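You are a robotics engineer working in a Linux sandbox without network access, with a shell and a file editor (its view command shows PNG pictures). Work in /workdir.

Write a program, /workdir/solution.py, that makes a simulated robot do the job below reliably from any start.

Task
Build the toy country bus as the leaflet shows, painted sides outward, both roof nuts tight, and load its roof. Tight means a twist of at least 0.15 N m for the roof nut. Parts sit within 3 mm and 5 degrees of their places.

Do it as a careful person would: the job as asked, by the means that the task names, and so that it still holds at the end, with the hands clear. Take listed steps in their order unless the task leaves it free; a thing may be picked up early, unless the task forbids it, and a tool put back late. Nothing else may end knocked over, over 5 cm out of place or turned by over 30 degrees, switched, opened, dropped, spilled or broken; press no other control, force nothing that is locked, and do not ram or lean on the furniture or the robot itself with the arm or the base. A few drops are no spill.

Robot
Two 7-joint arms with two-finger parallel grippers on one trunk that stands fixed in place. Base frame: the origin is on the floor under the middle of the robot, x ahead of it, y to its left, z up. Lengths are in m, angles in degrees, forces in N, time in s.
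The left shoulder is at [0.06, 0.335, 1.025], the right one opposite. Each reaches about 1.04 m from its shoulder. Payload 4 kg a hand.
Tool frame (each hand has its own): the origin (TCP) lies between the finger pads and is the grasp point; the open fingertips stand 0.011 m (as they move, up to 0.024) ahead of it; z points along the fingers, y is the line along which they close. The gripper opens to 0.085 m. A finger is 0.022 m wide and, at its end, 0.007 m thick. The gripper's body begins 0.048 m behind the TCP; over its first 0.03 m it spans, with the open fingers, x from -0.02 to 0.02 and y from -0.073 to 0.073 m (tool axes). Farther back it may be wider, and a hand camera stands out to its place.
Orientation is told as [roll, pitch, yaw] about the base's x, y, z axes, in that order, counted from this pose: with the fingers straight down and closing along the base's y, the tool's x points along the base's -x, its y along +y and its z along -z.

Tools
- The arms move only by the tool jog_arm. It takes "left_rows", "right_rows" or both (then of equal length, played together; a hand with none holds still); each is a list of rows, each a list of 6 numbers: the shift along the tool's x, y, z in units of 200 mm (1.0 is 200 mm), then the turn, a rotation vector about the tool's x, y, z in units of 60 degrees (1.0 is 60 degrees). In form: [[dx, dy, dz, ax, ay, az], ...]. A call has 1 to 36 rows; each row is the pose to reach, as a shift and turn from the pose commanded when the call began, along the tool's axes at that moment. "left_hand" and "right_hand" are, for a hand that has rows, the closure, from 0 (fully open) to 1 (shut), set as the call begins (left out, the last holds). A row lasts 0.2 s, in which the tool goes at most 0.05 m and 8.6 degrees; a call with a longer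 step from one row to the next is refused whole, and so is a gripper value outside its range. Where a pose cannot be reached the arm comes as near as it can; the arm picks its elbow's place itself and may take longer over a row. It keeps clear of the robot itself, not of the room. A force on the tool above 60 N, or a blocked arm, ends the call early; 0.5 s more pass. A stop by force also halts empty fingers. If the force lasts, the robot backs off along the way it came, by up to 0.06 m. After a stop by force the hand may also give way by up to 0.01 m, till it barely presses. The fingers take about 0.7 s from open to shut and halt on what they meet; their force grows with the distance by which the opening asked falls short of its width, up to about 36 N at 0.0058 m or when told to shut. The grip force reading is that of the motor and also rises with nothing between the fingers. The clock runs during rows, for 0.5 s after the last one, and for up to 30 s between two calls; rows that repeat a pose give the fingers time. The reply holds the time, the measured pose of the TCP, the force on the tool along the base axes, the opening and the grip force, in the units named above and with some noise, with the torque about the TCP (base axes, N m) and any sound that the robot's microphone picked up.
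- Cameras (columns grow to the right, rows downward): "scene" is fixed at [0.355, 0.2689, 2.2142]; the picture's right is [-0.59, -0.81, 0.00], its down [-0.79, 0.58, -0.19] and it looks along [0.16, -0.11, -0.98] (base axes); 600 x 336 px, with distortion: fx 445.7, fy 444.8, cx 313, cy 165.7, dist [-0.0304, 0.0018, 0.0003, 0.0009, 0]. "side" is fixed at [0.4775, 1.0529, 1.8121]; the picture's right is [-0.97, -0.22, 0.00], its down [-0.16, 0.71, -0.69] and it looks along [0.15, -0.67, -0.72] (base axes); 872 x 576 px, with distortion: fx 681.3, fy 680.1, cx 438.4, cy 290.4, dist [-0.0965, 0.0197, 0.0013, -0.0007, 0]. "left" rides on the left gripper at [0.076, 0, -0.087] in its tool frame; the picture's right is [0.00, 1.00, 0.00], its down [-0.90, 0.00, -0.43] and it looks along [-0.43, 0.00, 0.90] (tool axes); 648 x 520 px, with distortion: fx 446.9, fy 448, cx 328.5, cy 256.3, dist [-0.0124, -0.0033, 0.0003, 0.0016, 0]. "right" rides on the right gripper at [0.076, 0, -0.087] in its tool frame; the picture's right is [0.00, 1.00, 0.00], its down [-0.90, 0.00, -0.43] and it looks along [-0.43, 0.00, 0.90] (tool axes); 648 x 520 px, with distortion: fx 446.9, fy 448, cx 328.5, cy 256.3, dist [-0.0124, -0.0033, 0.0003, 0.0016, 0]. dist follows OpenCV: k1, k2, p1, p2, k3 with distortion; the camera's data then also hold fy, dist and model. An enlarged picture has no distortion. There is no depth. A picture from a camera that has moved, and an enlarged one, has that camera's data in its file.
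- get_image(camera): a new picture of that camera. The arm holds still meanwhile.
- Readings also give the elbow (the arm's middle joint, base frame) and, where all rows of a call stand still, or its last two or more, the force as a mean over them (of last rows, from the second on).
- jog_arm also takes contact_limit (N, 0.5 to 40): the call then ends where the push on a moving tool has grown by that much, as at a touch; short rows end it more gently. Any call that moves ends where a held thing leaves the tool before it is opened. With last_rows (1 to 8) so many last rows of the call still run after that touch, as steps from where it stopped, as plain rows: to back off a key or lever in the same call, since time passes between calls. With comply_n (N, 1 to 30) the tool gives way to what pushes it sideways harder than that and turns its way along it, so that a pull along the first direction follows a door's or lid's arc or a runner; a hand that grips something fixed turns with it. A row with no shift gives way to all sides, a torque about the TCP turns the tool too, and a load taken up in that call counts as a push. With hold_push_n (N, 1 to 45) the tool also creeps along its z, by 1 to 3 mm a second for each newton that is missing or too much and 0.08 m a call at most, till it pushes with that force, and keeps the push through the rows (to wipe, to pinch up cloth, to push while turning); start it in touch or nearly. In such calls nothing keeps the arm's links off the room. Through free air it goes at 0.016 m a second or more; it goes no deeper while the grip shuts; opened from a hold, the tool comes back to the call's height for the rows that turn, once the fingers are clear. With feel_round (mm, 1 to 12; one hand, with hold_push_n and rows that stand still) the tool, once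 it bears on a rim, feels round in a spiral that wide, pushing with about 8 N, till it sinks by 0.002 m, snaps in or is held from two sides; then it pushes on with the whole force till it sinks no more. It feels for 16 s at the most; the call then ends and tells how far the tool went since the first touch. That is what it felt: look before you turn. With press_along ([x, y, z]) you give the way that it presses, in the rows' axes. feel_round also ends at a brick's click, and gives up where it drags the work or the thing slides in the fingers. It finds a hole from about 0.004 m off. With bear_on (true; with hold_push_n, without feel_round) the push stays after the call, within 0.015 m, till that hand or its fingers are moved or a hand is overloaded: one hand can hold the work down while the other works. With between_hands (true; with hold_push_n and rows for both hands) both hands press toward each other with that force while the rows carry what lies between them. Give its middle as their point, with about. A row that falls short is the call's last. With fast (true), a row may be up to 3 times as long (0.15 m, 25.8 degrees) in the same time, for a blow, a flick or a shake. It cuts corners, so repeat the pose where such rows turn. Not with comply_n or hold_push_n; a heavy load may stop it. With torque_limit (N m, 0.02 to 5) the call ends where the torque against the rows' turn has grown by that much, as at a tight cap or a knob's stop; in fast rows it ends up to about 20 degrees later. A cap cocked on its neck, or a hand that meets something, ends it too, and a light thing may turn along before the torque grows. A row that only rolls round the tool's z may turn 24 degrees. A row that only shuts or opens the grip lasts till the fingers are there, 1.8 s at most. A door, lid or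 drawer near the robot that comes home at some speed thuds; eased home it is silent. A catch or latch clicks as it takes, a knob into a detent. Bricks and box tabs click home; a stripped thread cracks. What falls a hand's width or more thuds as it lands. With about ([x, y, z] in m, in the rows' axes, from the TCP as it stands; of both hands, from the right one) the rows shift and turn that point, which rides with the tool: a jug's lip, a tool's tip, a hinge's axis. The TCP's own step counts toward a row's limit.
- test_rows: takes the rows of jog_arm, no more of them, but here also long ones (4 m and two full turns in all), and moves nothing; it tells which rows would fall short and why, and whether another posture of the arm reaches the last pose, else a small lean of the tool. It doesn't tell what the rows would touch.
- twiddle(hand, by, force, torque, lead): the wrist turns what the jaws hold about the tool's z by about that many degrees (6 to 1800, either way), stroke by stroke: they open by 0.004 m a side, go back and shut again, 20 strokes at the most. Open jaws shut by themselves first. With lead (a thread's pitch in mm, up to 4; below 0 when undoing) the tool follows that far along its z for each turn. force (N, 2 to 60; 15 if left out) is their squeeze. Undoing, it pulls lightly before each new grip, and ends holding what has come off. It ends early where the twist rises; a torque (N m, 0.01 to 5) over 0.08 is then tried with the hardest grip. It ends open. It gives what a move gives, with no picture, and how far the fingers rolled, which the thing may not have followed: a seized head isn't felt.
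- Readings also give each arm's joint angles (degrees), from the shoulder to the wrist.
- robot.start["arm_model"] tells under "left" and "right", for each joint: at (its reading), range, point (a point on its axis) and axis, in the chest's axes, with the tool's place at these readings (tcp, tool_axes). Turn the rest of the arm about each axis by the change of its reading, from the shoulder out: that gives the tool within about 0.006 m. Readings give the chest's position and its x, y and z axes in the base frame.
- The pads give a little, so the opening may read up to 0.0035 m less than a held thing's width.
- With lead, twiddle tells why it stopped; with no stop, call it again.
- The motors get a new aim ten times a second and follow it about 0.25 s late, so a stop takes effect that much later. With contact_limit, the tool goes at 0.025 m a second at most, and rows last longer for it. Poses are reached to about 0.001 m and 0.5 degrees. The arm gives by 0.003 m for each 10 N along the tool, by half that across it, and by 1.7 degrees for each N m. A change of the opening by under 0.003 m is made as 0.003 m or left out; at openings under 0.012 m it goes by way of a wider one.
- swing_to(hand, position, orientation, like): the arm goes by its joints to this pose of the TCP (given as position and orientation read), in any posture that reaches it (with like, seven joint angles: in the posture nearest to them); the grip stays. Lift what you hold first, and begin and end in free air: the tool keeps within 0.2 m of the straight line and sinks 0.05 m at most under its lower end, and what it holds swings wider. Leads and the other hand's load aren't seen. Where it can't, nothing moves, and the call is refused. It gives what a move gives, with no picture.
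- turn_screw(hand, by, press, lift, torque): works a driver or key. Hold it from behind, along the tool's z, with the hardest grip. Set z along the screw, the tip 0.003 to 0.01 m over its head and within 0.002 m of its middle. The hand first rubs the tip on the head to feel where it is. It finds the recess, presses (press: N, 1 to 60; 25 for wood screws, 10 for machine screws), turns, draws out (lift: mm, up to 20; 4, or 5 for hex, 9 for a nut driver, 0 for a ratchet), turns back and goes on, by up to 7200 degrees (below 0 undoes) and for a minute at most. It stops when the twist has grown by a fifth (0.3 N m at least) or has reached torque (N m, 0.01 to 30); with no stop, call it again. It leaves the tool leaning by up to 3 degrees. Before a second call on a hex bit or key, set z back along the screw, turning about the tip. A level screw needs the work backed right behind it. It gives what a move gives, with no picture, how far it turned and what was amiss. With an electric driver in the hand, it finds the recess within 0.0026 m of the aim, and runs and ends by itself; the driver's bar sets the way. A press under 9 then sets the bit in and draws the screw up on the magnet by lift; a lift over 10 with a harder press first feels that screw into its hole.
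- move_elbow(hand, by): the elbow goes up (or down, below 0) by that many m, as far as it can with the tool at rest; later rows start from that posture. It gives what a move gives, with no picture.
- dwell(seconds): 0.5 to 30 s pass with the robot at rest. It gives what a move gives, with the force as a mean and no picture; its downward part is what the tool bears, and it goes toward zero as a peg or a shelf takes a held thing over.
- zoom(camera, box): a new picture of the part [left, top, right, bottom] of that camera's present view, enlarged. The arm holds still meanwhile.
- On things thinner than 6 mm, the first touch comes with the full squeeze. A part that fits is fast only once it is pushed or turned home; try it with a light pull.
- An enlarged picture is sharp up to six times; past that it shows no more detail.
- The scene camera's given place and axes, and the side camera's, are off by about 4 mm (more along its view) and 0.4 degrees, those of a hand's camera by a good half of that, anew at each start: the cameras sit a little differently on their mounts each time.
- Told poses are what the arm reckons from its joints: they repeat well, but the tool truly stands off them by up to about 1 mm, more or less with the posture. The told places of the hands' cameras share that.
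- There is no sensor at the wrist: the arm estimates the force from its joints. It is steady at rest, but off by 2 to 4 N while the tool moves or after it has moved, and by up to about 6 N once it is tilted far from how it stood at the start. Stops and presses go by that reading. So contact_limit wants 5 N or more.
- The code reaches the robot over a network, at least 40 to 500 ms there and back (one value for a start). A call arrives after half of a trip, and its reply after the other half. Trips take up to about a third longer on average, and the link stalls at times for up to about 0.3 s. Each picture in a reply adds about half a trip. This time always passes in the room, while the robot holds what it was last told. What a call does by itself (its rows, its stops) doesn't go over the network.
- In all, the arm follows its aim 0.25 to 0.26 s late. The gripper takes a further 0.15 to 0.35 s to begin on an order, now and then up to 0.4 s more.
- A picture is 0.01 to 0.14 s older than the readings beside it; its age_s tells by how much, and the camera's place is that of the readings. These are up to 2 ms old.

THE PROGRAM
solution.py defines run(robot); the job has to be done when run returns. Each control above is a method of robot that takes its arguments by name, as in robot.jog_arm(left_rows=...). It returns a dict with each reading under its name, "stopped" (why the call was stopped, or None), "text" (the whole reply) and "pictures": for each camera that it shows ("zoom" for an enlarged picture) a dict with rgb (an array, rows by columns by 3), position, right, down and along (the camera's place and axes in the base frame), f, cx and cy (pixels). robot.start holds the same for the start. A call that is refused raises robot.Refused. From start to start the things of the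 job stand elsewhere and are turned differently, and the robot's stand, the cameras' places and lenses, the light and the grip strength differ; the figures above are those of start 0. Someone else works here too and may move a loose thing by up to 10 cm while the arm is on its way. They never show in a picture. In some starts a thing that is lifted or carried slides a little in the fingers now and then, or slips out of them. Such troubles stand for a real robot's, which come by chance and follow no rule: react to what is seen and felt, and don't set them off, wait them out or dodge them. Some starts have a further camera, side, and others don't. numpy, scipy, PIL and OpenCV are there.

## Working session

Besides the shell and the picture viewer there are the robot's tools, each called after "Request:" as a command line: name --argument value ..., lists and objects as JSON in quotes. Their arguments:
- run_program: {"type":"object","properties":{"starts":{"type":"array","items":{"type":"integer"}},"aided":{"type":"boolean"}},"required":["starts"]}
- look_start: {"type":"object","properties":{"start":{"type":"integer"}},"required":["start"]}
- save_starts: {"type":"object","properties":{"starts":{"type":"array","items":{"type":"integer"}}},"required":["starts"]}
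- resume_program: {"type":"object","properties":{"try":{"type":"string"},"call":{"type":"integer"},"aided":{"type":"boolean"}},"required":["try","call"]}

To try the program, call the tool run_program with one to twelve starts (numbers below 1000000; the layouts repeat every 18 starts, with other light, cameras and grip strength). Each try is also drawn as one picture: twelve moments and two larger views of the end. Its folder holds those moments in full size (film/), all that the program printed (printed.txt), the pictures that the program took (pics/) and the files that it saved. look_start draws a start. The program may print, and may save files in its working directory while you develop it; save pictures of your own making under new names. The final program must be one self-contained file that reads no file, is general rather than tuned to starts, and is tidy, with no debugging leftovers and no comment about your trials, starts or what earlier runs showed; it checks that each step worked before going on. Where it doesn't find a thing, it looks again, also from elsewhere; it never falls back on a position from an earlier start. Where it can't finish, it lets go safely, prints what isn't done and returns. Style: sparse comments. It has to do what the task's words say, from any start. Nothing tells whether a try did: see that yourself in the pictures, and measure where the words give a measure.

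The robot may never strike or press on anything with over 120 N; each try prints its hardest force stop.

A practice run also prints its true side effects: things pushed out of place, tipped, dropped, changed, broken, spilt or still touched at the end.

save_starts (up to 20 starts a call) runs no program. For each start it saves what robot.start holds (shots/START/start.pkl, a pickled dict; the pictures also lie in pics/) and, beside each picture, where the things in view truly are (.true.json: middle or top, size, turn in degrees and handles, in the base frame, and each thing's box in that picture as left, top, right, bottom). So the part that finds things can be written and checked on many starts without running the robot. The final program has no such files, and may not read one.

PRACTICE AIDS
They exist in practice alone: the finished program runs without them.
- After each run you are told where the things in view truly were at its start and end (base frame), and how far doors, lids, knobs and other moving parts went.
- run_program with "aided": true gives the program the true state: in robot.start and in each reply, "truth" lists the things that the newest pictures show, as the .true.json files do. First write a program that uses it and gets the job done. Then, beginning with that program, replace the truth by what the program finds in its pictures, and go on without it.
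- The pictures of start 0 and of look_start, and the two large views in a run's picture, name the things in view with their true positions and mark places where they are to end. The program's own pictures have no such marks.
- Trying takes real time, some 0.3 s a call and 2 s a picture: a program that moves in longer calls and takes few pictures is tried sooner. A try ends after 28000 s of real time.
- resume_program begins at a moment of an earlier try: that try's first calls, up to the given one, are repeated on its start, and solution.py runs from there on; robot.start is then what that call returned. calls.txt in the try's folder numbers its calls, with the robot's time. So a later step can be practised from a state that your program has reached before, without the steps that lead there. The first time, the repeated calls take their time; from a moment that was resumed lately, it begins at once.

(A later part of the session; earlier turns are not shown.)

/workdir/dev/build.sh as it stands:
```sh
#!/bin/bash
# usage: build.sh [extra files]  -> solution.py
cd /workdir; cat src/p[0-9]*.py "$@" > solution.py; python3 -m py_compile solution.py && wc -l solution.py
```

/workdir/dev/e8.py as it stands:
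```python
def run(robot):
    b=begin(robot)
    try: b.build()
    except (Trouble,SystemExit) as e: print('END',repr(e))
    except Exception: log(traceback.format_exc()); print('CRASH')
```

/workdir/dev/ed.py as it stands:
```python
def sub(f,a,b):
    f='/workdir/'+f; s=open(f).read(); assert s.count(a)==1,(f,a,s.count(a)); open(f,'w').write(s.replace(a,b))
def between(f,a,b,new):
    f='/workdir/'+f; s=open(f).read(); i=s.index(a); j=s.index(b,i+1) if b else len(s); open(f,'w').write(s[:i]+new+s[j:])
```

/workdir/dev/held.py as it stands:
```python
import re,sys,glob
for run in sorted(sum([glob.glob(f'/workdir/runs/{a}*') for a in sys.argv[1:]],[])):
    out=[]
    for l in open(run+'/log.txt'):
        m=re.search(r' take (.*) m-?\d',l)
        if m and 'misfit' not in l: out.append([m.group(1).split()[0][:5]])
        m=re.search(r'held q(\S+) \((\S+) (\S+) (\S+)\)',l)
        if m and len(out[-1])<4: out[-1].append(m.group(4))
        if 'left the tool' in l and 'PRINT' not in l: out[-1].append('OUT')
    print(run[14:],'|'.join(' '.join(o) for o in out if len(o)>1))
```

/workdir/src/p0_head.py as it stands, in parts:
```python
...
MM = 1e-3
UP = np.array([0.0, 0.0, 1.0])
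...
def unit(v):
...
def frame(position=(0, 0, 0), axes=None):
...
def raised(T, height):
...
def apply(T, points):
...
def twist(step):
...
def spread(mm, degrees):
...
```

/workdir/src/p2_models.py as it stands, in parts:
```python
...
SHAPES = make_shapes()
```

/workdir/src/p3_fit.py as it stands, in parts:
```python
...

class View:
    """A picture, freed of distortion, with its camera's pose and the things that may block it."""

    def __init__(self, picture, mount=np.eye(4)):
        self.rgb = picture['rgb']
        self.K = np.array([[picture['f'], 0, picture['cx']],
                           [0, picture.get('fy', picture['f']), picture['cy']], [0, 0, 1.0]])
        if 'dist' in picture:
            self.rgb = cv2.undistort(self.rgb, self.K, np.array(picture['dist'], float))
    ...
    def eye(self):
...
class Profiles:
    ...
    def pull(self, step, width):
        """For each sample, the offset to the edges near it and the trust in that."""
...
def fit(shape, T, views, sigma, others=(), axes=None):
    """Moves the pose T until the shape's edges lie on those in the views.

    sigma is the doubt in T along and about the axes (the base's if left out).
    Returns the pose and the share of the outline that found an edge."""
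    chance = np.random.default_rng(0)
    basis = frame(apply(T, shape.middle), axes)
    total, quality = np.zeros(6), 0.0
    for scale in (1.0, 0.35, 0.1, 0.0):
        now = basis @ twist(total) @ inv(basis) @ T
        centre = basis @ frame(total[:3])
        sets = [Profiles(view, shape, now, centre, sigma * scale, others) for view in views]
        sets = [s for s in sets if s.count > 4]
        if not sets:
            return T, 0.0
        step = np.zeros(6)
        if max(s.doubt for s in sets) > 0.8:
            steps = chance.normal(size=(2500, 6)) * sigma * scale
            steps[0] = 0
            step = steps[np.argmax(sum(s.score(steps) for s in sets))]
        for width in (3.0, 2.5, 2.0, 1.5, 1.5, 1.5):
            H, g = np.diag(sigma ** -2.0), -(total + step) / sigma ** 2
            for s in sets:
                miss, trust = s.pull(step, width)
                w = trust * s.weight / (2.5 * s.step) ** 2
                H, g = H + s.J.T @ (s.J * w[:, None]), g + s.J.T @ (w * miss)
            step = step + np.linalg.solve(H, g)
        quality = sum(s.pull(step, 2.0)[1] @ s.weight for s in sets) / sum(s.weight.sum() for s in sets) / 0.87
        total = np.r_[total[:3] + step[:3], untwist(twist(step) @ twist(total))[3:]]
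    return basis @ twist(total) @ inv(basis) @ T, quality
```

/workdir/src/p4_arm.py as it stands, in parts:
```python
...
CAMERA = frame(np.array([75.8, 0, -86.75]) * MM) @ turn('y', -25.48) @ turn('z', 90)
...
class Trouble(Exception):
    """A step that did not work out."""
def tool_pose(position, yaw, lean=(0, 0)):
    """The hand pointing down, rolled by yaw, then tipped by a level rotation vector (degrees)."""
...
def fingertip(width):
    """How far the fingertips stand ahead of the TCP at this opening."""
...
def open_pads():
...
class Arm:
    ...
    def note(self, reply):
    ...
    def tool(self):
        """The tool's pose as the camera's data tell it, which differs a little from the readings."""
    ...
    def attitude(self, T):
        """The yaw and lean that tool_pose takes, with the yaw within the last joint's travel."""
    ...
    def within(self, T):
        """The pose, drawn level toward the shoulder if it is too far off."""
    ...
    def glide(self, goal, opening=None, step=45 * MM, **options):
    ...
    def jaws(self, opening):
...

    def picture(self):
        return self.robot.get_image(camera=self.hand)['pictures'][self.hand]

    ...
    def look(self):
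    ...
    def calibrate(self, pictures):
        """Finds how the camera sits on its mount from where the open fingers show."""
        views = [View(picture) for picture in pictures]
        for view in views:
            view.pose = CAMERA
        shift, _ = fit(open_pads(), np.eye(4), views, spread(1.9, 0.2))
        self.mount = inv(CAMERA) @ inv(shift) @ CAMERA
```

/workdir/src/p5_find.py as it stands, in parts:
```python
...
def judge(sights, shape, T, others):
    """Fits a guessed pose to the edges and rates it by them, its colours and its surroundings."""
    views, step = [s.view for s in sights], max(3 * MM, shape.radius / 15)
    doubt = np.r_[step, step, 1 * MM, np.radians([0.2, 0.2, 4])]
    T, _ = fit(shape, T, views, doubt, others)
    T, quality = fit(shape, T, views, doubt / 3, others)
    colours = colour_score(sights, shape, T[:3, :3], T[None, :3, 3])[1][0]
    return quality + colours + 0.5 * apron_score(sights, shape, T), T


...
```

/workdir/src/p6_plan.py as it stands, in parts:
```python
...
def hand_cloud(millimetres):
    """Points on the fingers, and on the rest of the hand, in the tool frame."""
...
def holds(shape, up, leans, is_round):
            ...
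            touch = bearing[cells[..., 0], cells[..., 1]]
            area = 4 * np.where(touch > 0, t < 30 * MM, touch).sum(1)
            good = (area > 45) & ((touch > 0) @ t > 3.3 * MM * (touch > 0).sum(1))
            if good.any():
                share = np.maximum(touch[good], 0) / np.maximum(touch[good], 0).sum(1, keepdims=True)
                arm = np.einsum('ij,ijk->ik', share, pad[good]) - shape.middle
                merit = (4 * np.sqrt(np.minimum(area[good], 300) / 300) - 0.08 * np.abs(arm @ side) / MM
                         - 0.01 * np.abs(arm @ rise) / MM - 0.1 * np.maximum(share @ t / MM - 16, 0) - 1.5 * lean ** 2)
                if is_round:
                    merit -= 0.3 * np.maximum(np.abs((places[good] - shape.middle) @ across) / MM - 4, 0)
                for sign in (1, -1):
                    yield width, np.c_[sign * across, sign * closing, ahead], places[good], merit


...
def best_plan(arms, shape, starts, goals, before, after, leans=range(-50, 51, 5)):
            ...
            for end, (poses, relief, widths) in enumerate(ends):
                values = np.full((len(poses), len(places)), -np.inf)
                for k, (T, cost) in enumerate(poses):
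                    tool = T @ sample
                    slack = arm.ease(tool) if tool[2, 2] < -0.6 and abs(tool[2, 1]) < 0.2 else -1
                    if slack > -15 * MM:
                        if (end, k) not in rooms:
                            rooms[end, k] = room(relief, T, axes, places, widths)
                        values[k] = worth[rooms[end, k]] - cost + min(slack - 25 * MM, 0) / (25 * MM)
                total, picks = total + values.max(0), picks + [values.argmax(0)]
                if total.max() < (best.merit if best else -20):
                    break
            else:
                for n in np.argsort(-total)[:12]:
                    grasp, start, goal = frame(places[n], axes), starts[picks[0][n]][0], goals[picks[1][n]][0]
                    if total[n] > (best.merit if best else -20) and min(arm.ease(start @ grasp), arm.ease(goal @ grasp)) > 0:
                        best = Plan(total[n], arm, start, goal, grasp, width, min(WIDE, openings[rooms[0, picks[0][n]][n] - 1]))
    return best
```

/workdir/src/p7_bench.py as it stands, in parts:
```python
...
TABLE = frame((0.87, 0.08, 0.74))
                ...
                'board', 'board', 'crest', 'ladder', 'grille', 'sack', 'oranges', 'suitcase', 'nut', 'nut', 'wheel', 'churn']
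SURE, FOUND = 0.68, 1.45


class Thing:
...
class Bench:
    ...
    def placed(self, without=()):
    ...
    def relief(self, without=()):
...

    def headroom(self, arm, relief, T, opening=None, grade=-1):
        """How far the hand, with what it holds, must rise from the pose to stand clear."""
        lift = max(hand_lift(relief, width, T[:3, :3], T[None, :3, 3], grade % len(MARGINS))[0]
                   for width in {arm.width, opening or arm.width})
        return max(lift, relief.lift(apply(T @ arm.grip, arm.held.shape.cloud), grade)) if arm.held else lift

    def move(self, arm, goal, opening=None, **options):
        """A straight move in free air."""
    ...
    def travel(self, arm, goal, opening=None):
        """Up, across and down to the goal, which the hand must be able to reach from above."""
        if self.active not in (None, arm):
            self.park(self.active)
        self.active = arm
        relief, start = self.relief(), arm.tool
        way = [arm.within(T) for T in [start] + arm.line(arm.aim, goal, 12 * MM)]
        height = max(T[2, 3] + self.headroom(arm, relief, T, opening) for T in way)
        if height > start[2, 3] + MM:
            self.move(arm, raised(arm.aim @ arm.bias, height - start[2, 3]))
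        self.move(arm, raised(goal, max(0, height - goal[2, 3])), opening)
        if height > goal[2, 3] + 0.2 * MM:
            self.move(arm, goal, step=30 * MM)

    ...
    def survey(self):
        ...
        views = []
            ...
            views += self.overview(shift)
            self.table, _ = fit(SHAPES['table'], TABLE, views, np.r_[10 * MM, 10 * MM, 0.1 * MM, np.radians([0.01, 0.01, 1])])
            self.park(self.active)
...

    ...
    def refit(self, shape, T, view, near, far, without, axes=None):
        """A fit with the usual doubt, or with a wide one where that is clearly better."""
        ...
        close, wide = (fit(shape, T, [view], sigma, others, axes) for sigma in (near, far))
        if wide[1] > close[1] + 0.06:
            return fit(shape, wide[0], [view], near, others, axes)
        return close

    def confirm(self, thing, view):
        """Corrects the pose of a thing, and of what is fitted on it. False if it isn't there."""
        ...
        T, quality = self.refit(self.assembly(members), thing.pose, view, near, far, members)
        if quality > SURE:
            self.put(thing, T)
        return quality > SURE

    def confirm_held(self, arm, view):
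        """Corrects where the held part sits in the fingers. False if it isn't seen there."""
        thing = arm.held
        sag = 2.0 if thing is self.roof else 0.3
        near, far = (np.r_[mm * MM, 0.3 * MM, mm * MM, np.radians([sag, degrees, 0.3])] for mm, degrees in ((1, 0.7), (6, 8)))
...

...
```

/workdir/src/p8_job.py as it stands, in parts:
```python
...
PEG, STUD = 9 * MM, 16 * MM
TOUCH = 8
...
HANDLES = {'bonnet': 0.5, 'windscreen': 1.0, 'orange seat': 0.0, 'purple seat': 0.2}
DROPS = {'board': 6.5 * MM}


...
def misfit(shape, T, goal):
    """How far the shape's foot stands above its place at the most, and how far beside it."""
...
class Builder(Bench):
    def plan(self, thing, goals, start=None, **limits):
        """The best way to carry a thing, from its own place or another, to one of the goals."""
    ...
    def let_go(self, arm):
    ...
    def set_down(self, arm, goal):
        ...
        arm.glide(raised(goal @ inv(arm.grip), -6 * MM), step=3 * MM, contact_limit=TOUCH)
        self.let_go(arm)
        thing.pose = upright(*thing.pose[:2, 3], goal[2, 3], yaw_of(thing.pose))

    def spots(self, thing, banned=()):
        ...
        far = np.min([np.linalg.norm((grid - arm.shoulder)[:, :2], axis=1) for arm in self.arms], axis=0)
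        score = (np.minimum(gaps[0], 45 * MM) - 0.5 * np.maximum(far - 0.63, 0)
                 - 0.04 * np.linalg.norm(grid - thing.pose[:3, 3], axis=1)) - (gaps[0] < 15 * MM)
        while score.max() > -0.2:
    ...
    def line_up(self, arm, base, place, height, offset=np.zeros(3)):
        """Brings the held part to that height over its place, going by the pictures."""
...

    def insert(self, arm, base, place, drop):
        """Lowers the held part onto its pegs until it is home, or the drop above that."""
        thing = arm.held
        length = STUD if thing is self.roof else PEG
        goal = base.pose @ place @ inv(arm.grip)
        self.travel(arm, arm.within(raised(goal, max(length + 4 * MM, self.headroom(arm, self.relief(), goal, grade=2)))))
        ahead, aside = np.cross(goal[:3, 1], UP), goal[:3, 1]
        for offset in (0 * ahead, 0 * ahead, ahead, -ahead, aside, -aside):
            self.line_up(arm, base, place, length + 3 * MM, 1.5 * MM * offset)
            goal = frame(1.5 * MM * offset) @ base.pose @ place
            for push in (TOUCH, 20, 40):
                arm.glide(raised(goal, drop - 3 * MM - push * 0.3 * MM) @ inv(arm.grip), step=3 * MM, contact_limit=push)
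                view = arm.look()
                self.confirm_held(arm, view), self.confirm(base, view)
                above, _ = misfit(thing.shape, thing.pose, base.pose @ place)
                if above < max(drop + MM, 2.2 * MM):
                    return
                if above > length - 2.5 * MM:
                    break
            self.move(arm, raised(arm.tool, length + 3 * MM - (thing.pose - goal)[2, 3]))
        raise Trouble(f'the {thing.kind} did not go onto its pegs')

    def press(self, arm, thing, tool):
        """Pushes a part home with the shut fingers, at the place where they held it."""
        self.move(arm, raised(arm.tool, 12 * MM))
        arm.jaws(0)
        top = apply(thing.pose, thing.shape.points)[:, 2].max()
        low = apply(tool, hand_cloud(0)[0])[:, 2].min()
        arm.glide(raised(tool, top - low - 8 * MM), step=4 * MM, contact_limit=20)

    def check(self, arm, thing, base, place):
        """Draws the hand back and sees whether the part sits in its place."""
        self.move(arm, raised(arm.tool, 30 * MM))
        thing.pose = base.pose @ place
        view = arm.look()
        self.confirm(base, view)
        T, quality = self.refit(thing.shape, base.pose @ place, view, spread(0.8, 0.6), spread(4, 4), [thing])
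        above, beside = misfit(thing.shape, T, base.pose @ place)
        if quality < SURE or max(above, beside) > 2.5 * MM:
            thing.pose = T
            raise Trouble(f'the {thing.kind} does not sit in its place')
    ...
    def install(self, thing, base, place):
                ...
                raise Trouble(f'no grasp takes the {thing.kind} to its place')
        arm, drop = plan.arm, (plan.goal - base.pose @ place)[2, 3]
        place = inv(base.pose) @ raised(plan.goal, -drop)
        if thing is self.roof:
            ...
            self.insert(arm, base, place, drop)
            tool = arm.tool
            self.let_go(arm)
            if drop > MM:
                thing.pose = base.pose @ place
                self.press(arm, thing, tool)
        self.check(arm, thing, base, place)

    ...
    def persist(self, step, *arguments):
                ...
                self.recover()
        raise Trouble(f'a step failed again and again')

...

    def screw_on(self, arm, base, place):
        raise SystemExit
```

```bash
cd /workdir/dev; cat > /tmp/ed1.py <<'EOF'
from ed import *
# ---- A: fit
f='src/p3_fit.py'
sub(f,'''    Returns the pose and the share of the outline that found an edge."""''','''    Returns the pose, the share of the outline that found an edge, and how much of the outline shows."""''')
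sub(f,'''            return T, 0.0
''','''            return Fit(T, 0.0, 0.0)
''')
sub(f,'''                w = trust * s.weight / (2.5 * s.step) ** 2
''','''                w = trust * s.weight / (2.5 * s.step) ** 2 / (1 + s.weight.sum() / 30)
''')
sub(f,'''        quality = sum(s.pull(step, 2.0)[1] @ s.weight for s in sets) / sum(s.weight.sum() for s in sets) / 0.87
''','''        extent = sum(s.weight.sum() for s in sets)
        quality = sum(s.pull(step, 2.0)[1] @ s.weight for s in sets) / extent / 0.87
''')
sub(f,'''    return basis @ twist(total) @ inv(basis) @ T, quality''','''    return Fit(basis @ twist(total) @ inv(basis) @ T, quality, extent)''')
sub(f,'''    total, quality = np.zeros(6), 0.0
''','''    total = np.zeros(6)
''')
sub(f,'''class View:''','''Fit = collections.namedtuple('Fit', 'pose quality extent')


class View:''')
sub('src/p4_arm.py','''shift, _ = fit(open_pads(), np.eye(4), views, spread(1.9, 0.2))''','''shift = fit(open_pads(), np.eye(4), views, spread(1.9, 0.2)).pose''')
sub('src/p5_find.py','''    T, _ = fit(shape, T, views, doubt, others)
    T, quality = fit(shape, T, views, doubt / 3, others)''','''    T = fit(shape, T, views, doubt, others).pose
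    T, quality, _ = fit(shape, T, views, doubt / 3, others)''')
f='src/p7_bench.py'
sub(f,'''self.table, _ = fit(SHAPES['table'], TABLE, views, np.r_[10 * MM, 10 * MM, 0.1 * MM, np.radians([0.01, 0.01, 1])])''',
'''self.table = fit(SHAPES['table'], TABLE, views, np.r_[10 * MM, 10 * MM, 0.1 * MM, np.radians([0.01, 0.01, 1])]).pose''')
sub(f,'''        if wide[1] > close[1] + 0.06:
            return fit(shape, wide[0], [view], near, others, axes)
        return close
''','''        gain = wide.extent * (wide.quality - 0.6) - close.extent * (close.quality - 0.6)
        if wide.quality > close.quality + 0.05 and gain > 0.06 * close.extent + 5:
            return fit(shape, wide.pose, [view], near, others, axes)[:2]
        return close[:2]
''')
between(f,'''        sag = 2.0 if thing is self.roof''','''        if quality > SURE:
            arm.grip''','''        sag, closing = 2.0 if thing is self.roof else 0.3, view.tool[:3, 1]
        level = unit(np.cross(closing, UP))
        near, far = (np.r_[along * MM, 0.3 * MM, down * MM, np.radians([sag, degrees, 0.3])]
                     for along, down, degrees in ((1, 1, 0.7), (3, 6, 5)))
        T, quality = self.refit(thing.shape, view.tool @ arm.grip, view, near, far, [thing],
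                                np.c_[level, closing, np.cross(level, closing)])
''')
# ---- C: carry clearance
sub(f,'''    def headroom(self, arm, relief, T, opening=None, grade=-1):''','''    def headroom(self, arm, relief, T, opening=None, grade=-1, sag=0.0):''')
sub(f,'''arm.held.shape.cloud), grade)) if arm.held else lift''','''arm.held.shape.cloud), grade) + sag) if arm.held else lift''')
sub(f,'''self.headroom(arm, relief, T, opening) for T in way)''','''self.headroom(arm, relief, T, opening, sag=SAG) for T in way)''')
sub(f,'''SURE, FOUND = 0.68, 1.45
''','''SURE, FOUND = 0.68, 1.45
SAG = 9 * MM
''')
f='src/p6_plan.py'
sub(f,'''                if is_round:
                    merit -= 0.3 * np.maximum(np.abs((places[good] - shape.middle) @ across) / MM - 4, 0)
''','''                if is_round:
                    aside = np.abs((places[good] - shape.middle) @ across) / MM
                    merit -= 0.3 * np.maximum(aside - 4, 0) if lean else 100 * (aside > 1)
''')
sub(f,'''                        values[k] = worth[rooms[end, k]] - cost + min(slack - 25 * MM, 0) / (25 * MM)
''','''                        low_view = max(66 * MM - tool[2, :3] @ CAMERA[:3, 3], 0) / (20 * MM)
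                        values[k] = worth[rooms[end, k]] - cost - low_view + min(slack - 25 * MM, 0) / (25 * MM)
''')
f='src/p4_arm.py'
sub(f,'''    def picture(self):''','''    def tighten(self, torque, pitch):
        """Turns what stands between the jaws clockwise. True once the twist has risen to the torque."""
        reply = self.robot.twiddle(hand=self.hand, by=1800, force=15, torque=torque, lead=pitch / MM)
        self.note(reply)
        self.aim, self.readings = self.pose, 0
        return 'rose to the torque' in (reply['stopped'] or '')

    def picture(self):''')
f='src/p8_job.py'
sub(f,'''DROPS = {'board': 6.5 * MM}
''','''DROPS = {'board': 11 * MM}
TORQUE, PITCH = 0.3, 1 * MM
''')
between(f,'''    def insert(self''','''    def check(self''','''    def insert(self, arm, base, place, drop):
        """Lowers the held part onto its pegs, feeling round for them if it misses."""
        thing = arm.held
        length = STUD if thing is self.roof else PEG
        goal = base.pose @ place @ inv(arm.grip)
        height = max(length + 3 * MM, drop + MM)
        self.travel(arm, arm.within(raised(goal, max(height + 7 * MM, self.headroom(arm, self.relief(), goal, grade=2)))))
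        floor = goal[2, 3] + drop
        ahead, aside = np.cross(goal[:3, 1], UP), goal[:3, 1]
        for offset in (0 * ahead, 0 * ahead, ahead, -ahead, aside, -aside):
            self.line_up(arm, base, place, height, 1.5 * MM * offset)
            goal = frame(1.5 * MM * offset) @ base.pose @ place
            if self.slide_home(arm, goal, floor) if drop else self.push_home(arm, base, place, goal, length):
                return
            self.move(arm, raised(arm.tool, height - (thing.pose - goal)[2, 3]))
        raise Trouble(f'the {thing.kind} did not go onto its pegs')

    def push_home(self, arm, base, place, goal, length):
        for push in (TOUCH, 20, 40):
            arm.glide(raised(goal, -3 * MM - push * 0.3 * MM) @ inv(arm.grip), step=3 * MM, contact_limit=push)
            view = arm.look()
            self.confirm_held(arm, view)
            self.confirm(base, view)
            above, _ = misfit(arm.held.shape, arm.held.pose, base.pose @ place)
            if above < 2.2 * MM or above > length - 2.5 * MM:
                break
        return above < 2.2 * MM

    def slide_home(self, arm, goal, floor):
        """Where the fingers can't follow the part down, it slides onto its pegs between them."""
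        low = goal @ inv(arm.grip)
        low[2, 3] = max(low[2, 3], floor)
        arm.glide(low, step=3 * MM, contact_limit=TOUCH)
        arm.jaws(arm.span + 2.5 * MM)
        top = apply(goal, arm.held.shape.points)[:, 2].max()
        over = raised(low, top + 3.5 * MM - apply(low, hand_cloud(12)[0])[:, 2].min())
        arm.glide(over)
        if arm.jaws(0) < arm.span - 5 * MM:
            arm.glide(raised(over, -9 * MM), step=3 * MM, contact_limit=15)
            arm.grip = inv(arm.tool) @ goal
            return True
        arm.jaws(arm.span + 2.5 * MM)
        arm.glide(raised(low, floor - low[2, 3]), step=3 * MM, contact_limit=TOUCH)
        arm.jaws(0)
        arm.held.pose = raised(goal, PEG - 2 * MM)
        arm.grip = inv(arm.tool) @ arm.held.pose
        return False

    def screw_on(self, arm, base, place):
        """Sets the held nut on its stud and turns it until it is down and tight."""
        nut = arm.held
        self.travel(arm, arm.within(raised(base.pose @ place, 19 * MM) @ inv(arm.grip)))
        self.line_up(arm, base, place, 11 * MM)
        arm.glide(raised(base.pose @ place, 2 * MM) @ inv(arm.grip), step=3 * MM, contact_limit=6)
        yaw, arm.held, stops = arm.attitude(arm.aim)[0], None, 0
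        for _ in range(9):
            stops = stops + 1 if arm.tighten(TORQUE, PITCH) else 0
            view = arm.look()
            self.confirm(base, view)
            seat = base.pose @ place
            guess = raised(seat, np.clip(arm.tool[2, 3] - fingertip(arm.span) - seat[2, 3] - 3 * MM, 0, 6 * MM))
            nut.pose, quality, _ = fit(nut.shape, guess, [view], np.r_[0.4 * MM, 0.4 * MM, 3 * MM, np.radians([0.1, 0.1, 15])],
                                       self.placed([nut]))
            height = (nut.pose - seat)[2, 3]
            if quality < SURE:
                raise Trouble('the nut is not on its stud')
            if stops == 2:
                break
            self.move(arm, tool_pose(seat[:3, 3] + (max(height, 0) + 3 * MM + fingertip(arm.span)) * UP, arm.attitude(arm.aim)[0]))
        if stops < 2 or height > 2 * MM:
            raise Trouble('the nut did not come down tight')

''')
sub(f,'''            tool = arm.tool
            self.let_go(arm)
            if drop > MM:
                thing.pose = base.pose @ place
                self.press(arm, thing, tool)
''','''            self.let_go(arm)
''')
sub(f,'''        arm, drop = plan.arm, (plan.goal - base.pose @ place)[2, 3]
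''','''        arm, drop = plan.arm, DROPS.get(thing.kind, 0)
''')
sub(f,'''    def screw_on(self, arm, base, place):
        raise SystemExit
''','')
sub(f,"Trouble(f'a step failed again and again')","Trouble('a step failed again and again')")
sub(f,"        yaw, arm.held, stops = arm.attitude(arm.aim)[0], None, 0\n","        arm.held, stops = None, 0\n")
EOF
python3 /tmp/ed1.py; cat e9.py; grep -n "twiddle\|  t " ../runs/016_start4/log.txt | tail -22 | cut -c1-330
```

```text
def txt(rep): log('      ',' / '.join(l for l in rep['text'].split('\n') if not l.startswith(('chest','left_elbow','right_elbow','left_joint','right_joint')))[:900])
def screw_on(self,arm,base,place):
    thing=arm.held
    goal = base.pose @ place @ inv(arm.grip)
    self.travel(arm, raised(goal, 12*MM))
    self.line_up(arm,base,place,11*MM)
    dump(self,'nut lined up')
    log('grip',f3(arm.grip[:3,3]/MM))
    goal=base.pose@place
    arm.glide(raised(goal,2*MM)@inv(arm.grip),step=2*MM,contact_limit=6)
    v=arm.look(); self.confirm_held(arm,v); self.confirm(base,v); misfit(thing.shape,thing.pose,base.pose@place)
    dump(self,'nut touched')
    for k in range(3):
        rep=self.robot.twiddle(hand=arm.hand,by=360,force=15,torque=0.2,lead=1.5); txt(rep); arm.note(rep); arm.aim=arm.pose
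        v=arm.look(); self.confirm(base,v)
        T,q=self.refit(thing.shape,raised(base.pose@place,4*MM),v,np.r_[.3*MM,.3*MM,3*MM,np.radians([.1,.1,10])],spread(3,5),[thing]); misfit(thing.shape,T,base.pose@place)
    raise SystemExit
Builder.screw_on=screw_on
31:   #382 twiddle | fingers rolled: 1030.0 / strokes: 6 [[0.5, -2.7, -0.2]]
32:      t 755.0 position: [0.6177, 0.0589, 0.9155] / orientation: [-1.0, 0.1, 99.0] / moment: [0.3, 0.22, 0.14] / gripper_width: 0.0371 / fingers rolled: 1030.0 / strokes: 6 | None
37:   #384 twiddle | fingers rolled: 760.0 / strokes: 5 [[0.8, -0.8, -0.5]]
38:      t 815.7 position: [0.6178, 0.0591, 0.915] / orientation: [0.0, -0.1, 59.3] / moment: [0.17, 0.23, -0.06] / gripper_width: 0.0371 / fingers rolled: 760.0 / strokes: 5 | None
43:   #386 twiddle | fingers rolled: 202.0 / strokes: 4 / stopped: the twist at the wrist rose to the torque asked for [[1.2, -1.4, -0.2]]
44:      t 852.9 position: [0.6179, 0.0603, 0.9155] / orientation: [0.3, 0.1, -149.2] / moment: [0.16, 0.22, 0.15] / gripper_width: 0.0365 / fingers rolled: 202.0 / strokes: 4 / stopped: the twist at the wrist rose to the torque asked for | the twist at the wrist rose to the torque asked for
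50:   #388 twiddle | fingers rolled: 2.0 / strokes: 2 / stopped: the twist at the wrist rose to the torque asked for [[0.0, -0.7, 0.3]]
51:      t 866.2 position: [0.6177, 0.0603, 0.9156] / orientation: [0.3, 0.1, -152.9] / moment: [0.06, 0.03, 0.03] / gripper_width: 0.0365 / fingers rolled: 2.0 / strokes: 2 / stopped: the twist at the wrist rose to the torque asked for | the twist at the wrist rose to the torque asked for
56:      t 868.6 position: [0.6177, 0.0603, 0.9156] / orientation: [0.3, 0.1, -152.9] / moment: [0.08, 0.01, 0.05] / gripper_width: 0.024 | None
57:      t 869.7 position: [0.6177, 0.0602, 0.9156] / orientation: [0.3, 0.1, -154.3] / moment: [0.16, 0.08, 0.39] / gripper_width: 0.0243 | None
59:      t 871.1 position: [0.6177, 0.0602, 0.9156] / orientation: [0.3, 0.1, -154.6] / moment: [0.0, 0.03, 0.25] / gripper_width: 0.0243 | None
60:      t 872.2 position: [0.6177, 0.0602, 0.9156] / orientation: [0.3, 0.1, -156.1] / moment: [0.14, 0.01, 0.52] / gripper_width: 0.0243 | None
62:      t 873.6 position: [0.6177, 0.0602, 0.9156] / orientation: [0.3, 0.1, -156.5] / moment: [0.03, -0.03, 0.34] / gripper_width: 0.0243 | None
63:      t 874.8 position: [0.6177, 0.0602, 0.9156] / orientation: [0.2, 0.1, -158.6] / moment: [0.07, 0.07, 0.41] / gripper_width: 0.0248 | None
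65:      t 876.2 position: [0.6177, 0.0602, 0.9156] / orientation: [0.2, 0.1, -158.8] / moment: [0.17, 0.12, 0.22] / gripper_width: 0.0248 | None
66:      t 877.3 position: [0.6177, 0.0602, 0.9155] / orientation: [0.2, 0.1, -160.4] / moment: [0.0, 0.12, 0.39] / gripper_width: 0.0248 | None
68:      t 878.7 position: [0.6177, 0.0602, 0.9155] / orientation: [0.2, 0.1, -160.6] / moment: [0.06, 0.17, 0.26] / gripper_width: 0.0248 | None
69:      t 879.8 position: [0.6177, 0.0602, 0.9155] / orientation: [0.2, 0.1, -162.4] / moment: [0.09, 0.08, 0.34] / gripper_width: 0.0253 | None
71:      t 881.3 position: [0.6177, 0.0602, 0.9155] / orientation: [0.2, 0.1, -162.6] / moment: [0.01, 0.02, 0.23] / gripper_width: 0.0253 | None
72:      t 882.4 position: [0.6177, 0.0602, 0.9155] / orientation: [0.2, 0.1, -164.3] / moment: [0.2, 0.12, 0.34] / gripper_width: 0.0253 | None
74:      t 883.8 position: [0.6177, 0.0602, 0.9155] / orientation: [0.2, 0.1, -164.6] / moment: [0.3, 0.13, 0.18] / gripper_width: 0.0253 | None
75:      t 885.3 position: [0.6176, 0.0603, 0.9155] / orientation: [0.2, 0.1, -165.1] / moment: [0.2, 0.1, 0.07] / gripper_width: 0.0344 | NoneTraceback (most recent call last):
  File "/tmp/ed1.py", line 1, in <module>
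    from ed import *
ModuleNotFoundError: No module named 'ed'
```

```bash
cd /workdir/dev; export PYTHONPATH=/workdir/dev OMP_NUM_THREADS=1 OPENBLAS_NUM_THREADS=1; python3 /tmp/ed1.py && python3 - <<'EOF'
from ed import *
f='src/p8_job.py'
sub(f,'''            arm.grip = inv(arm.tool) @ goal
            return True''','''            arm.glide(over)
            arm.grip = inv(arm.tool) @ goal
            return True''')
sub(f,'''        score = (np.minimum(gaps[0], 45 * MM) - 0.5 * np.maximum(far - 0.63, 0)
''','''        edge = np.maximum(45 * MM + SHAPES['table'].points[:, 0].min() - apply(inv(self.table), grid)[:, 0], 0)
        score = (np.minimum(gaps[0], 45 * MM) - 0.5 * np.maximum(far - 0.63, 0) - edge
''')
sub('dev/dry.py',"    def screw_on(s","    def slide_home(s,arm,goal,floor):\n        arm.glide(raised(goal@inv(arm.grip),DROPS['board']),contact_limit=1); arm.grip=inv(arm.tool)@goal; return True\n    def screw_on(s")
EOF
python3 dry.py -v 0 4 | cut -c1-150
```

```text
Traceback (most recent call last):
  File "/workdir/dev/dry.py", line 2, in <module>
    from lib import *
  File "/workdir/dev/lib.py", line 3, in <module>
    exec(compile(open(_f).read(), _f, 'exec'))
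    ~~~~^^^^^^^^^^^^^^^^^^^^^^^^^^^^^^^^^^^^^^
  File "/workdir/src/p0_head.py", line 7, in <module>
    import cv2
ModuleNotFoundError: No module named 'cv2'
```

```bash
cd /workdir/dev; export OMP_NUM_THREADS=1 OPENBLAS_NUM_THREADS=1; grep -c slide_home dry.py; python3 dry.py -v 0 | cut -c1-150
```

```text
1
layout 0 22
   bonnet m3.9 left w56 o68 at (0 0 30) yaw 152>178 lean (-5 -9) ease 179 36 (646 225)>(781 196)
   bonnet m3.4 left w55 o67 at (0 0 30) yaw 178>190 lean (-0 -10) ease 36 72 (781 196)>(740 194)
   grille m3.6 left w68 o80 at (-5 0 34) yaw 274>280 lean (0 -0) ease 164 36 (589 509)>(733 230)
   tailboard m3.1 left w16 o28 at (0 -8 93) yaw 176>190 lean (-2 -35) ease 30 34 (593 385)>(782 -47)
   windscreen m3.1 left w12 o24 at (0 -2 98) yaw 193>190 lean (2 -10) ease 180 42 (598 462)>(746 157)
   board m3.7 left w12 o24 at (0 0 35) yaw 269>280 lean (0 -0) ease 76 152 (578 141)>(566 476)
   board m4.0 left w12 o24 at (0 0 27) yaw 271>280 lean (0 -0) ease 55 129 (614 70)>(638 476)
   bonnet m3.4 left w56 o68 at (0 0 31) yaw 280>292 lean (-5 -1) ease 32 37 (740 194)>(675 197)
   green seat m2.5 left w74 o85 at (15 0 38) yaw 94>112 lean (-5 -0) ease 30 45 (627 -77)>(704 126)
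   orange seat m3.6 right w8 o20 at (9 -5 58) yaw 186>202 lean (2 -20) ease 103 40 (586 -228)>(720 87)
   purple seat m3.7 left w8 o20 at (9 -2 49) yaw 154>202 lean (-7 -13) ease 61 30 (614 -153)>(735 48)
   teal seat m2.0 left w74 o85 at (12 0 38) yaw 107>112 lean (-24 -7) ease 16 38 (581 -297)>(751 9)
   sack m3.9 right w48 o60 at (0 0 26) yaw 189>202 lean (0 -0) ease 58 191 (696 -144)>(578 -280)
   orange seat m3.8 left w8 o20 at (9 -2 56) yaw 202>180 lean (4 -9) ease 41 89 (720 87)>(615 -26)
   board m2.3 left w12 o24 at (-5 0 35) yaw 280>90 lean (5 1) ease 144 13 (566 476)>(660 -49)
   board m2.8 left w12 o24 at (5 0 35) yaw 100>90 lean (0 -0) ease 125 71 (638 476)>(570 -49)
   roof m3.7 left w6 o18 at (-0 -53 36) yaw 81>90 lean (0 -0) ease 58 61 (772 416)>(615 -42)
   nut m2.0 right w25 o37 at (-2 0 28) yaw 155>270 lean (-2 -5) ease 22 101 (780 -398)>(674 -400)
   nut m1.9 right w25 o37 at (0 0 26) yaw 270>270 lean (0 -0) ease 104 13 (674 -400)>(615 55)
   nut m0.9 right w25 o37 at (-2 0 30) yaw 184>90 lean (1 -20) ease 18 108 (869 -250)>(674 -400)
   nut m2.3 right w25 o37 at (0 0 26) yaw 270>270 lean (0 -0) ease 104 101 (674 -400)>(615 -152)
   ladder m3.1 right w38 o50 at (8 0 95) yaw 274>270 lean (10 1) ease 91 108 (569 -371)>(641 -185)
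   crest m3.0 left w12 o24 at (0 0 39) yaw 214>180 lean (0 -0) ease 185 73 (586 320)>(615 80)
   wheel m2.3 right w44 o56 at (-0 0 26) yaw 66>270 lean (9 -4) ease 26 68 (779 -258)>(615 -108)
   churn m3.1 right w27 o39 at (-5 0 30) yaw 187>150 lean (3 -25) ease 40 150 (860 -157)>(593 -54)
   suitcase m3.9 right w20 o32 at (-0 0 40) yaw 278>270 lean (0 -0) ease 112 42 (667 -311)>(639 -56)
   oranges m2.4 right w32 o44 at (5 0 31) yaw 80>90 lean (15 -3) ease 101 59 (671 -236)>(637 4)
   sack m3.8 right w48 o60 at (0 2 37) yaw 202>180 lean (-2 5) ease 162 30 (578 -280)>(593 4)
   takes 28 29s ['bonnet', 'board', 'orange seat', 'sack', 'nut']
```

```bash
cd /workdir; dev/build.sh dev/hook.py dev/e8.py
```

```text
1568 solution.py
```

Request:
run_program --starts '[41,45,47,48]'

```text
start 41: the program ran to its end; ended at 1201 s after 610 calls; force stops 0; side effects: none; picture: runs/017_start41/film.png
truly, at the start (base frame, m): bus chassis middle [0.753, 0.087, 0.769], turned -95.0 degrees; radiator grille middle [0.605, 0.516, 0.761], turned -104.0 degrees; bus bonnet middle [0.577, 0.217, 0.76], turned -87.0 degrees; windscreen frame middle [0.615, 0.449, 0.792], turned -96.0 degrees; bus tailboard middle [0.589, 0.385, 0.792], turned -86.0 degrees; green bus seat middle [0.576, -0.096, 0.765], turned -91.0 degrees; orange bus seat middle [0.621, -0.236, 0.765], turned -89.0 degrees; purple bus seat middle [0.593, -0.17, 0.765], turned -73.0 degrees; teal bus seat middle [0.621, -0.286, 0.765], turned -101.0 degrees; bus side board middle [0.573, 0.06, 0.751], turned -94.0 degrees; bus side board middle [0.645, 0.055, 0.751], turned -92.0 degrees; bus roof middle [0.751, 0.436, 0.751], turned -86.0 degrees; roof crest middle [0.613, 0.335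, 0.751], turned -88.0 degrees; bus ladder middle [0.568, -0.381, 0.792], turned -62.0 degrees; toy coffee sack middle [0.705, -0.168, 0.755], turned -70.0 degrees; toy orange load middle [0.704, -0.274, 0.754], turned -99.0 degrees
truly, at the end (base frame, m): bus chassis middle [0.616, -0.027, 0.769], turned -89.0 degrees; radiator grille middle [0.611, 0.137, 0.811], turned -89.0 degrees; bus bonnet middle [0.612, 0.095, 0.81], turned -89.0 degrees; windscreen frame middle [0.611, 0.054, 0.851], turned -89.0 degrees; bus tailboard middle [0.619, -0.151, 0.842], turned -89.0 degrees; green bus seat middle [0.615, 0.019, 0.815], turned -89.0 degrees; orange bus seat middle [0.616, -0.023, 0.815], turned -89.0 degrees; purple bus seat middle [0.617, -0.065, 0.815], turned -89.0 degrees; teal bus seat middle [0.617, -0.107, 0.815], turned -88.0 degrees; bus side board middle [0.661, -0.044, 0.801], turned 91.0 degrees; bus side board middle [0.571, -0.046, 0.801], turned -89.0 degrees; bus roof middle [0.615, -0.042, 0.894], turned -88.0 degrees; roof crest middle [0.613, 0.335, 0.751], turned -88.0 degrees; bus ladder middle [0.639, -0.362, 0.792], turned -90.0 degrees; toy coffee sack middle [0.616, -0.279, 0.755], turned -87.0 degrees; toy orange load middle [0.704, -0.274, 0.754], turned -99.0 degrees
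END Trouble('a step failed again and again')

start 45: the program ran to its end; ended at 717 s after 560 calls; force stops 0; side effects: bus roof is still touched; picture: runs/017_start45/film.png
truly, at the start (base frame, m): bus chassis middle [0.736, 0.064, 0.769], turned -86.0 degrees; radiator grille middle [0.59, 0.526, 0.761], turned -98.0 degrees; bus bonnet middle [0.587, 0.212, 0.76], turned -107.0 degrees; windscreen frame middle [0.588, 0.459, 0.792], turned -86.0 degrees; bus tailboard middle [0.592, 0.388, 0.792], turned -96.0 degrees; green bus seat middle [0.599, -0.091, 0.765], turned -91.0 degrees; orange bus seat middle [0.619, -0.219, 0.765], turned -105.0 degrees; purple bus seat middle [0.589, -0.149, 0.765], turned -60.0 degrees; teal bus seat middle [0.625, -0.298, 0.765], turned -85.0 degrees; bus side board middle [0.566, 0.061, 0.751], turned -86.0 degrees; bus side board middle [0.625, 0.052, 0.751], turned -92.0 degrees; bus roof middle [0.763, 0.409, 0.751], turned -79.0 degrees; roof crest middle [0.591, 0.336, 0.751], turned -87.0 degrees; bus ladder middle [0.598, -0.386, 0.792], turned -69.0 degrees; toy coffee sack middle [0.716, -0.153, 0.755], turned -98.0 degrees; toy orange load middle [0.703, -0.249, 0.754], turned -93.0 degrees
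truly, at the end (base frame, m): bus chassis middle [0.632, -0.024, 0.769], turned -100.0 degrees; radiator grille middle [0.662, 0.137, 0.811], turned -100.0 degrees; bus bonnet middle [0.654, 0.097, 0.81], turned -100.0 degrees; windscreen frame middle [0.647, 0.058, 0.842], turned -101.0 degrees; bus tailboard middle [0.61, -0.144, 0.842], turned -100.0 degrees; green bus seat middle [0.64, 0.022, 0.815], turned -101.0 degrees; orange bus seat middle [0.632, -0.02, 0.815], turned -100.0 degrees; purple bus seat middle [0.625, -0.061, 0.815], turned -100.0 degrees; teal bus seat middle [0.617, -0.102, 0.815], turned -100.0 degrees; bus side board middle [0.584, -0.034, 0.801], turned -100.0 degrees; bus side board middle [0.672, -0.049, 0.801], turned 80.0 degrees; bus roof middle [0.55, 0.238, 0.781], turned -70.0 degrees; roof crest middle [0.675, 0.281, 0.751], turned -9.0 degrees; bus ladder middle [0.598, -0.386, 0.792], turned -69.0 degrees; toy coffee sack middle [0.716, -0.153, 0.755], turned -98.0 degrees; toy orange load middle [0.703, -0.249, 0.754], turned -93.0 degrees
END Trouble('the right arm was stopped: stopped in row 6 (right hand): the held thing left the tool; the commanded pose is now the measured one')

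start 47: the program ran to its end; ended at 1168 s after 525 calls; force stops 0; side effects: none; picture: runs/017_start47/film.png
truly, at the start (base frame, m): bus chassis middle [0.755, 0.089, 0.769], turned -91.0 degrees; radiator grille middle [0.606, 0.548, 0.761], turned -98.0 degrees; bus bonnet middle [0.634, 0.206, 0.76], turned -82.0 degrees; windscreen frame middle [0.597, 0.443, 0.792], turned -90.0 degrees; bus tailboard middle [0.622, 0.4, 0.792], turned -86.0 degrees; green bus seat middle [0.599, -0.091, 0.765], turned -75.0 degrees; orange bus seat middle [0.593, -0.232, 0.765], turned -93.0 degrees; purple bus seat middle [0.598, -0.174, 0.765], turned -94.0 degrees; teal bus seat middle [0.584, -0.295, 0.765], turned -102.0 degrees; bus side board middle [0.551, 0.119, 0.751], turned -90.0 degrees; bus side board middle [0.599, 0.053, 0.751], turned -85.0 degrees; bus roof middle [0.759, 0.438, 0.751], turned -86.0 degrees; roof crest middle [0.623, 0.293, 0.751], turned -115.0 degrees; bus ladder middle [0.609, -0.378, 0.792], turned -74.0 degrees; toy coffee sack middle [0.694, -0.174, 0.755], turned -79.0 degrees; toy orange load middle [0.692, -0.277, 0.754], turned -91.0 degrees
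truly, at the end (base frame, m): bus chassis middle [0.62, -0.025, 0.769], turned -90.0 degrees; radiator grille middle [0.62, 0.139, 0.811], turned -90.0 degrees; bus bonnet middle [0.619, 0.098, 0.81], turned -91.0 degrees; windscreen frame middle [0.619, 0.058, 0.842], turned -90.0 degrees; bus tailboard middle [0.62, -0.146, 0.842], turned -90.0 degrees; green bus seat middle [0.62, 0.021, 0.815], turned -90.0 degrees; orange bus seat middle [0.62, -0.021, 0.815], turned -90.0 degrees; purple bus seat middle [0.62, -0.063, 0.815], turned -90.0 degrees; teal bus seat middle [0.621, -0.104, 0.815], turned -89.0 degrees; bus side board middle [0.575, -0.043, 0.801], turned -90.0 degrees; bus side board middle [0.665, -0.043, 0.801], turned 90.0 degrees; bus roof middle [0.62, -0.036, 0.889], turned -89.0 degrees; roof crest middle [0.623, 0.293, 0.751], turned -115.0 degrees; bus ladder middle [0.604, -0.362, 0.792], turned -93.0 degrees; toy coffee sack middle [0.604, -0.278, 0.755], turned -76.0 degrees; toy orange load middle [0.692, -0.277, 0.754], turned -91.0 degrees
END Trouble('a step failed again and again')

start 48: the program ran to its end; ended at 1324 s after 672 calls; force stops 0; side effects: none; picture: runs/017_start48/film.png
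truly, at the start (base frame, m): bus chassis middle [0.744, 0.073, 0.769], turned -89.0 degrees; radiator grille middle [0.591, 0.492, 0.761], turned -67.0 degrees; bus bonnet middle [0.592, 0.236, 0.76], turned -72.0 degrees; windscreen frame middle [0.589, 0.412, 0.792], turned -85.0 degrees; bus tailboard middle [0.625, 0.36, 0.792], turned -107.0 degrees; green bus seat middle [0.592, -0.079, 0.765], turned -118.0 degrees; orange bus seat middle [0.602, -0.225, 0.765], turned -91.0 degrees; purple bus seat middle [0.607, -0.158, 0.765], turned -107.0 degrees; teal bus seat middle [0.592, -0.293, 0.765], turned -64.0 degrees; bus side board middle [0.576, 0.085, 0.751], turned -79.0 degrees; bus side board middle [0.637, 0.061, 0.751], turned -96.0 degrees; bus roof middle [0.763, 0.455, 0.751], turned -87.0 degrees; roof crest middle [0.589, 0.306, 0.751], turned -89.0 degrees; bus ladder middle [0.583, -0.376, 0.792], turned -83.0 degrees; toy coffee sack middle [0.694, -0.139, 0.755], turned -77.0 degrees; toy orange load middle [0.704, -0.224, 0.754], turned -116.0 degrees
truly, at the end (base frame, m): bus chassis middle [0.618, -0.024, 0.769], turned -89.0 degrees; radiator grille middle [0.611, 0.177, 0.761], turned -55.0 degrees; bus bonnet middle [0.637, 0.104, 0.816], turned -104.0 degrees; windscreen frame middle [0.613, 0.057, 0.851], turned -89.0 degrees; bus tailboard middle [0.619, -0.148, 0.842], turned -90.0 degrees; green bus seat middle [0.617, 0.022, 0.815], turned -89.0 degrees; orange bus seat middle [0.617, -0.019, 0.815], turned -89.0 degrees; purple bus seat middle [0.618, -0.061, 0.815], turned -89.0 degrees; teal bus seat middle [0.619, -0.103, 0.815], turned -89.0 degrees; bus side board middle [0.663, -0.041, 0.801], turned 91.0 degrees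; bus side board middle [0.573, -0.043, 0.801], turned -89.0 degrees; bus roof middle [0.616, -0.04, 0.894], turned -88.0 degrees; roof crest middle [0.589, 0.306, 0.751], turned -89.0 degrees; bus ladder middle [0.595, -0.343, 0.748], turned 82.0 degrees; toy coffee sack middle [0.616, -0.265, 0.755], turned -91.0 degrees; toy orange load middle [0.704, -0.224, 0.754], turned -116.0 degrees
END Trouble('a step failed again and again')
```

```bash
cd /workdir; python3 dev/held.py 017 | cut -c1-700; for r in 41 45 47 48; do echo "--- $r"; grep -E "left the|PRINT|REFIND" runs/017_start$r/log.txt | cut -c1-150 | head -14; done
```

```text
017_start41 bonne -0.7 -0.1 0.0|grill -0.3 -0.1 0.0|tailb -0.5 -0.2 -0.0|winds 0.9 0.5 0.2|winds 0.8 0.5 0.0|board 0.1|board 0.2|green -0.5 -0.4 -0.5|orang -0.1 -0.0 0.4|purpl 0.2 -0.1 -0.1|teal -0.0 -0.2 0.0|sack 0.2|board 0.1 0.0|board 0.0 0.1|roof -0.2 -0.0 0.2|nut 0.4 0.1|nut -0.4|nut 0.7 0.2|ladde -0.5 -0.1 -0.1|ladde -0.9 -0.4|ladde -0.7 -0.2 -0.0|ladde -0.5 -0.1
017_start45 bonne -0.4 -0.1 -0.0|grill -0.7 -0.1 0.0|tailb -6.9 0.1 0.0|winds 0.1 0.1 1.1|board 0.1|board OUT|board -0.3|green -0.3 -0.3 -0.2|orang -0.1 -0.1 -0.3|purpl -1.2 -1.2 -0.8|teal -0.3 0.0 0.6|board 0.4 0.1|board 0.4 -0.0|roof 1.1 0.2 1.1|roof -2.0 -0.3 -0.2|roof -0.3 -0.0 -0.0 OUT
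017_start47 bonne 0.1 0.0 0.1|grill -0.5 -0.0 0.4|tailb -0.7 -0.1 0.1|winds 0.4 0.1 -0.0|board 0.1|board 1.1|green -0.9 -0.3 -0.1|orang 0.0 -0.0 0.0|purpl 0.1 0.0 0.5|teal -1.8 -0.8 -0.4|sack 0.3|board 0.4 0.1|board -0.2 -0.4|roof -1.2 -0.0 -0.0|nut -1.1 -0.9|nut -0.3 0.1|ladde -0.5 -0.3|ladde 0.0 0.1 0.1|ladde -0.1 0.0 0.2|ladde -0.4 -0.0 -0.1|ladde -0.1 0.0 -0.0
017_start48 bonne 0.2 0.0 -0.0|grill -0.6 -0.2 0.0|tailb -0.8 -0.3 -0.2|winds -0.7 -0.3 -0.0|board -0.9|board OUT|board 0.2|green -4.4 0.0 0.4|orang 0.2 -0.0 0.0|purpl -0.6 -0.2 -0.1|teal -0.3 -0.2 0.4|sack 1.0|board 0.3 0.0|board 0.2 -0.5|roof OUT|roof -0.6 0.4 0.2|nut 0.1|nut 0.1 0.1|nut 0.1|nut -0.1 0.0|ladde -0.1 -0.1 -0.0|ladde -0.5 -0.2 -0.1
--- 41
 #27 REFIND bonnet
PRINT Trying again: the bonnet was not where it had been.
PRINT Trying again: the windscreen did not go onto its pegs.
PRINT Trying again: the ladder is not seen in the fingers.
 #537 REFIND ladder
PRINT Trying again: the ladder was not where it had been.
PRINT Trying again: the bus is not seen under the hand.
PRINT Trying again: the bus is not seen under the hand.
PRINT Trying again: the bus is not seen under the hand.
PRINT END Trouble('a step failed again and again')
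--- 45
   #156 jog_arm | stopped in row 10 (left hand): the held thing left the tool; the commanded pose is now the measured one [[-0.5, -1.0, -0.7]]
PRINT Trying again: the left arm was stopped: stopped in row 10 (left hand): the held thing left the tool; the commanded pose is now the measured one.
 #157 REFIND board
 #198 REFIND green seat
PRINT Trying again: the green seat was not where it had been.
PRINT Trying again: the roof did not go onto its pegs.
PRINT Trying again: the roof does not sit in its place.
PRINT Trying again: the roof did not go onto its pegs.
   #560 jog_arm | stopped in row 6 (right hand): the held thing left the tool; the commanded pose is now the measured one [[-0.9, 0.4, 0.8]]
PRINT END Trouble('the right arm was stopped: stopped in row 6 (right hand): the held thing left the tool; the commanded pose is now the measured one'
--- 47
PRINT Trying again: the bus is not seen under the hand.
PRINT Trying again: the bus is not seen under the hand.
PRINT Trying again: the bus is not seen under the hand.
PRINT Trying again: the bus is not seen under the hand.
PRINT Trying again: the bus is not seen under the hand.
PRINT END Trouble('a step failed again and again')
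--- 48
   #139 jog_arm | stopped in row 3 (left hand): the held thing left the tool; the commanded pose is now the measured one [[0.7, 0.1, 0.0]]
PRINT Trying again: the left arm was stopped: stopped in row 3 (left hand): the held thing left the tool; the commanded pose is now the measured one.
 #140 REFIND board
 #184 REFIND green seat
PRINT Trying again: the green seat was not where it had been.
   #361 jog_arm | stopped in row 4 (left hand): the held thing left the tool; the commanded pose is now the measured one [[1.6, -0.4, -0.6]]
PRINT Trying again: the left arm was stopped: stopped in row 4 (left hand): the held thing left the tool; the commanded pose is now the measured one.
 #362 REFIND roof
PRINT Trying again: the ladder did not go onto its pegs.
PRINT Trying again: the bus is not seen under the hand.
 #585 REFIND ladder
PRINT Trying again: the ladder was not found.
 #615 REFIND ladder
PRINT Trying again: the ladder was not found.
```

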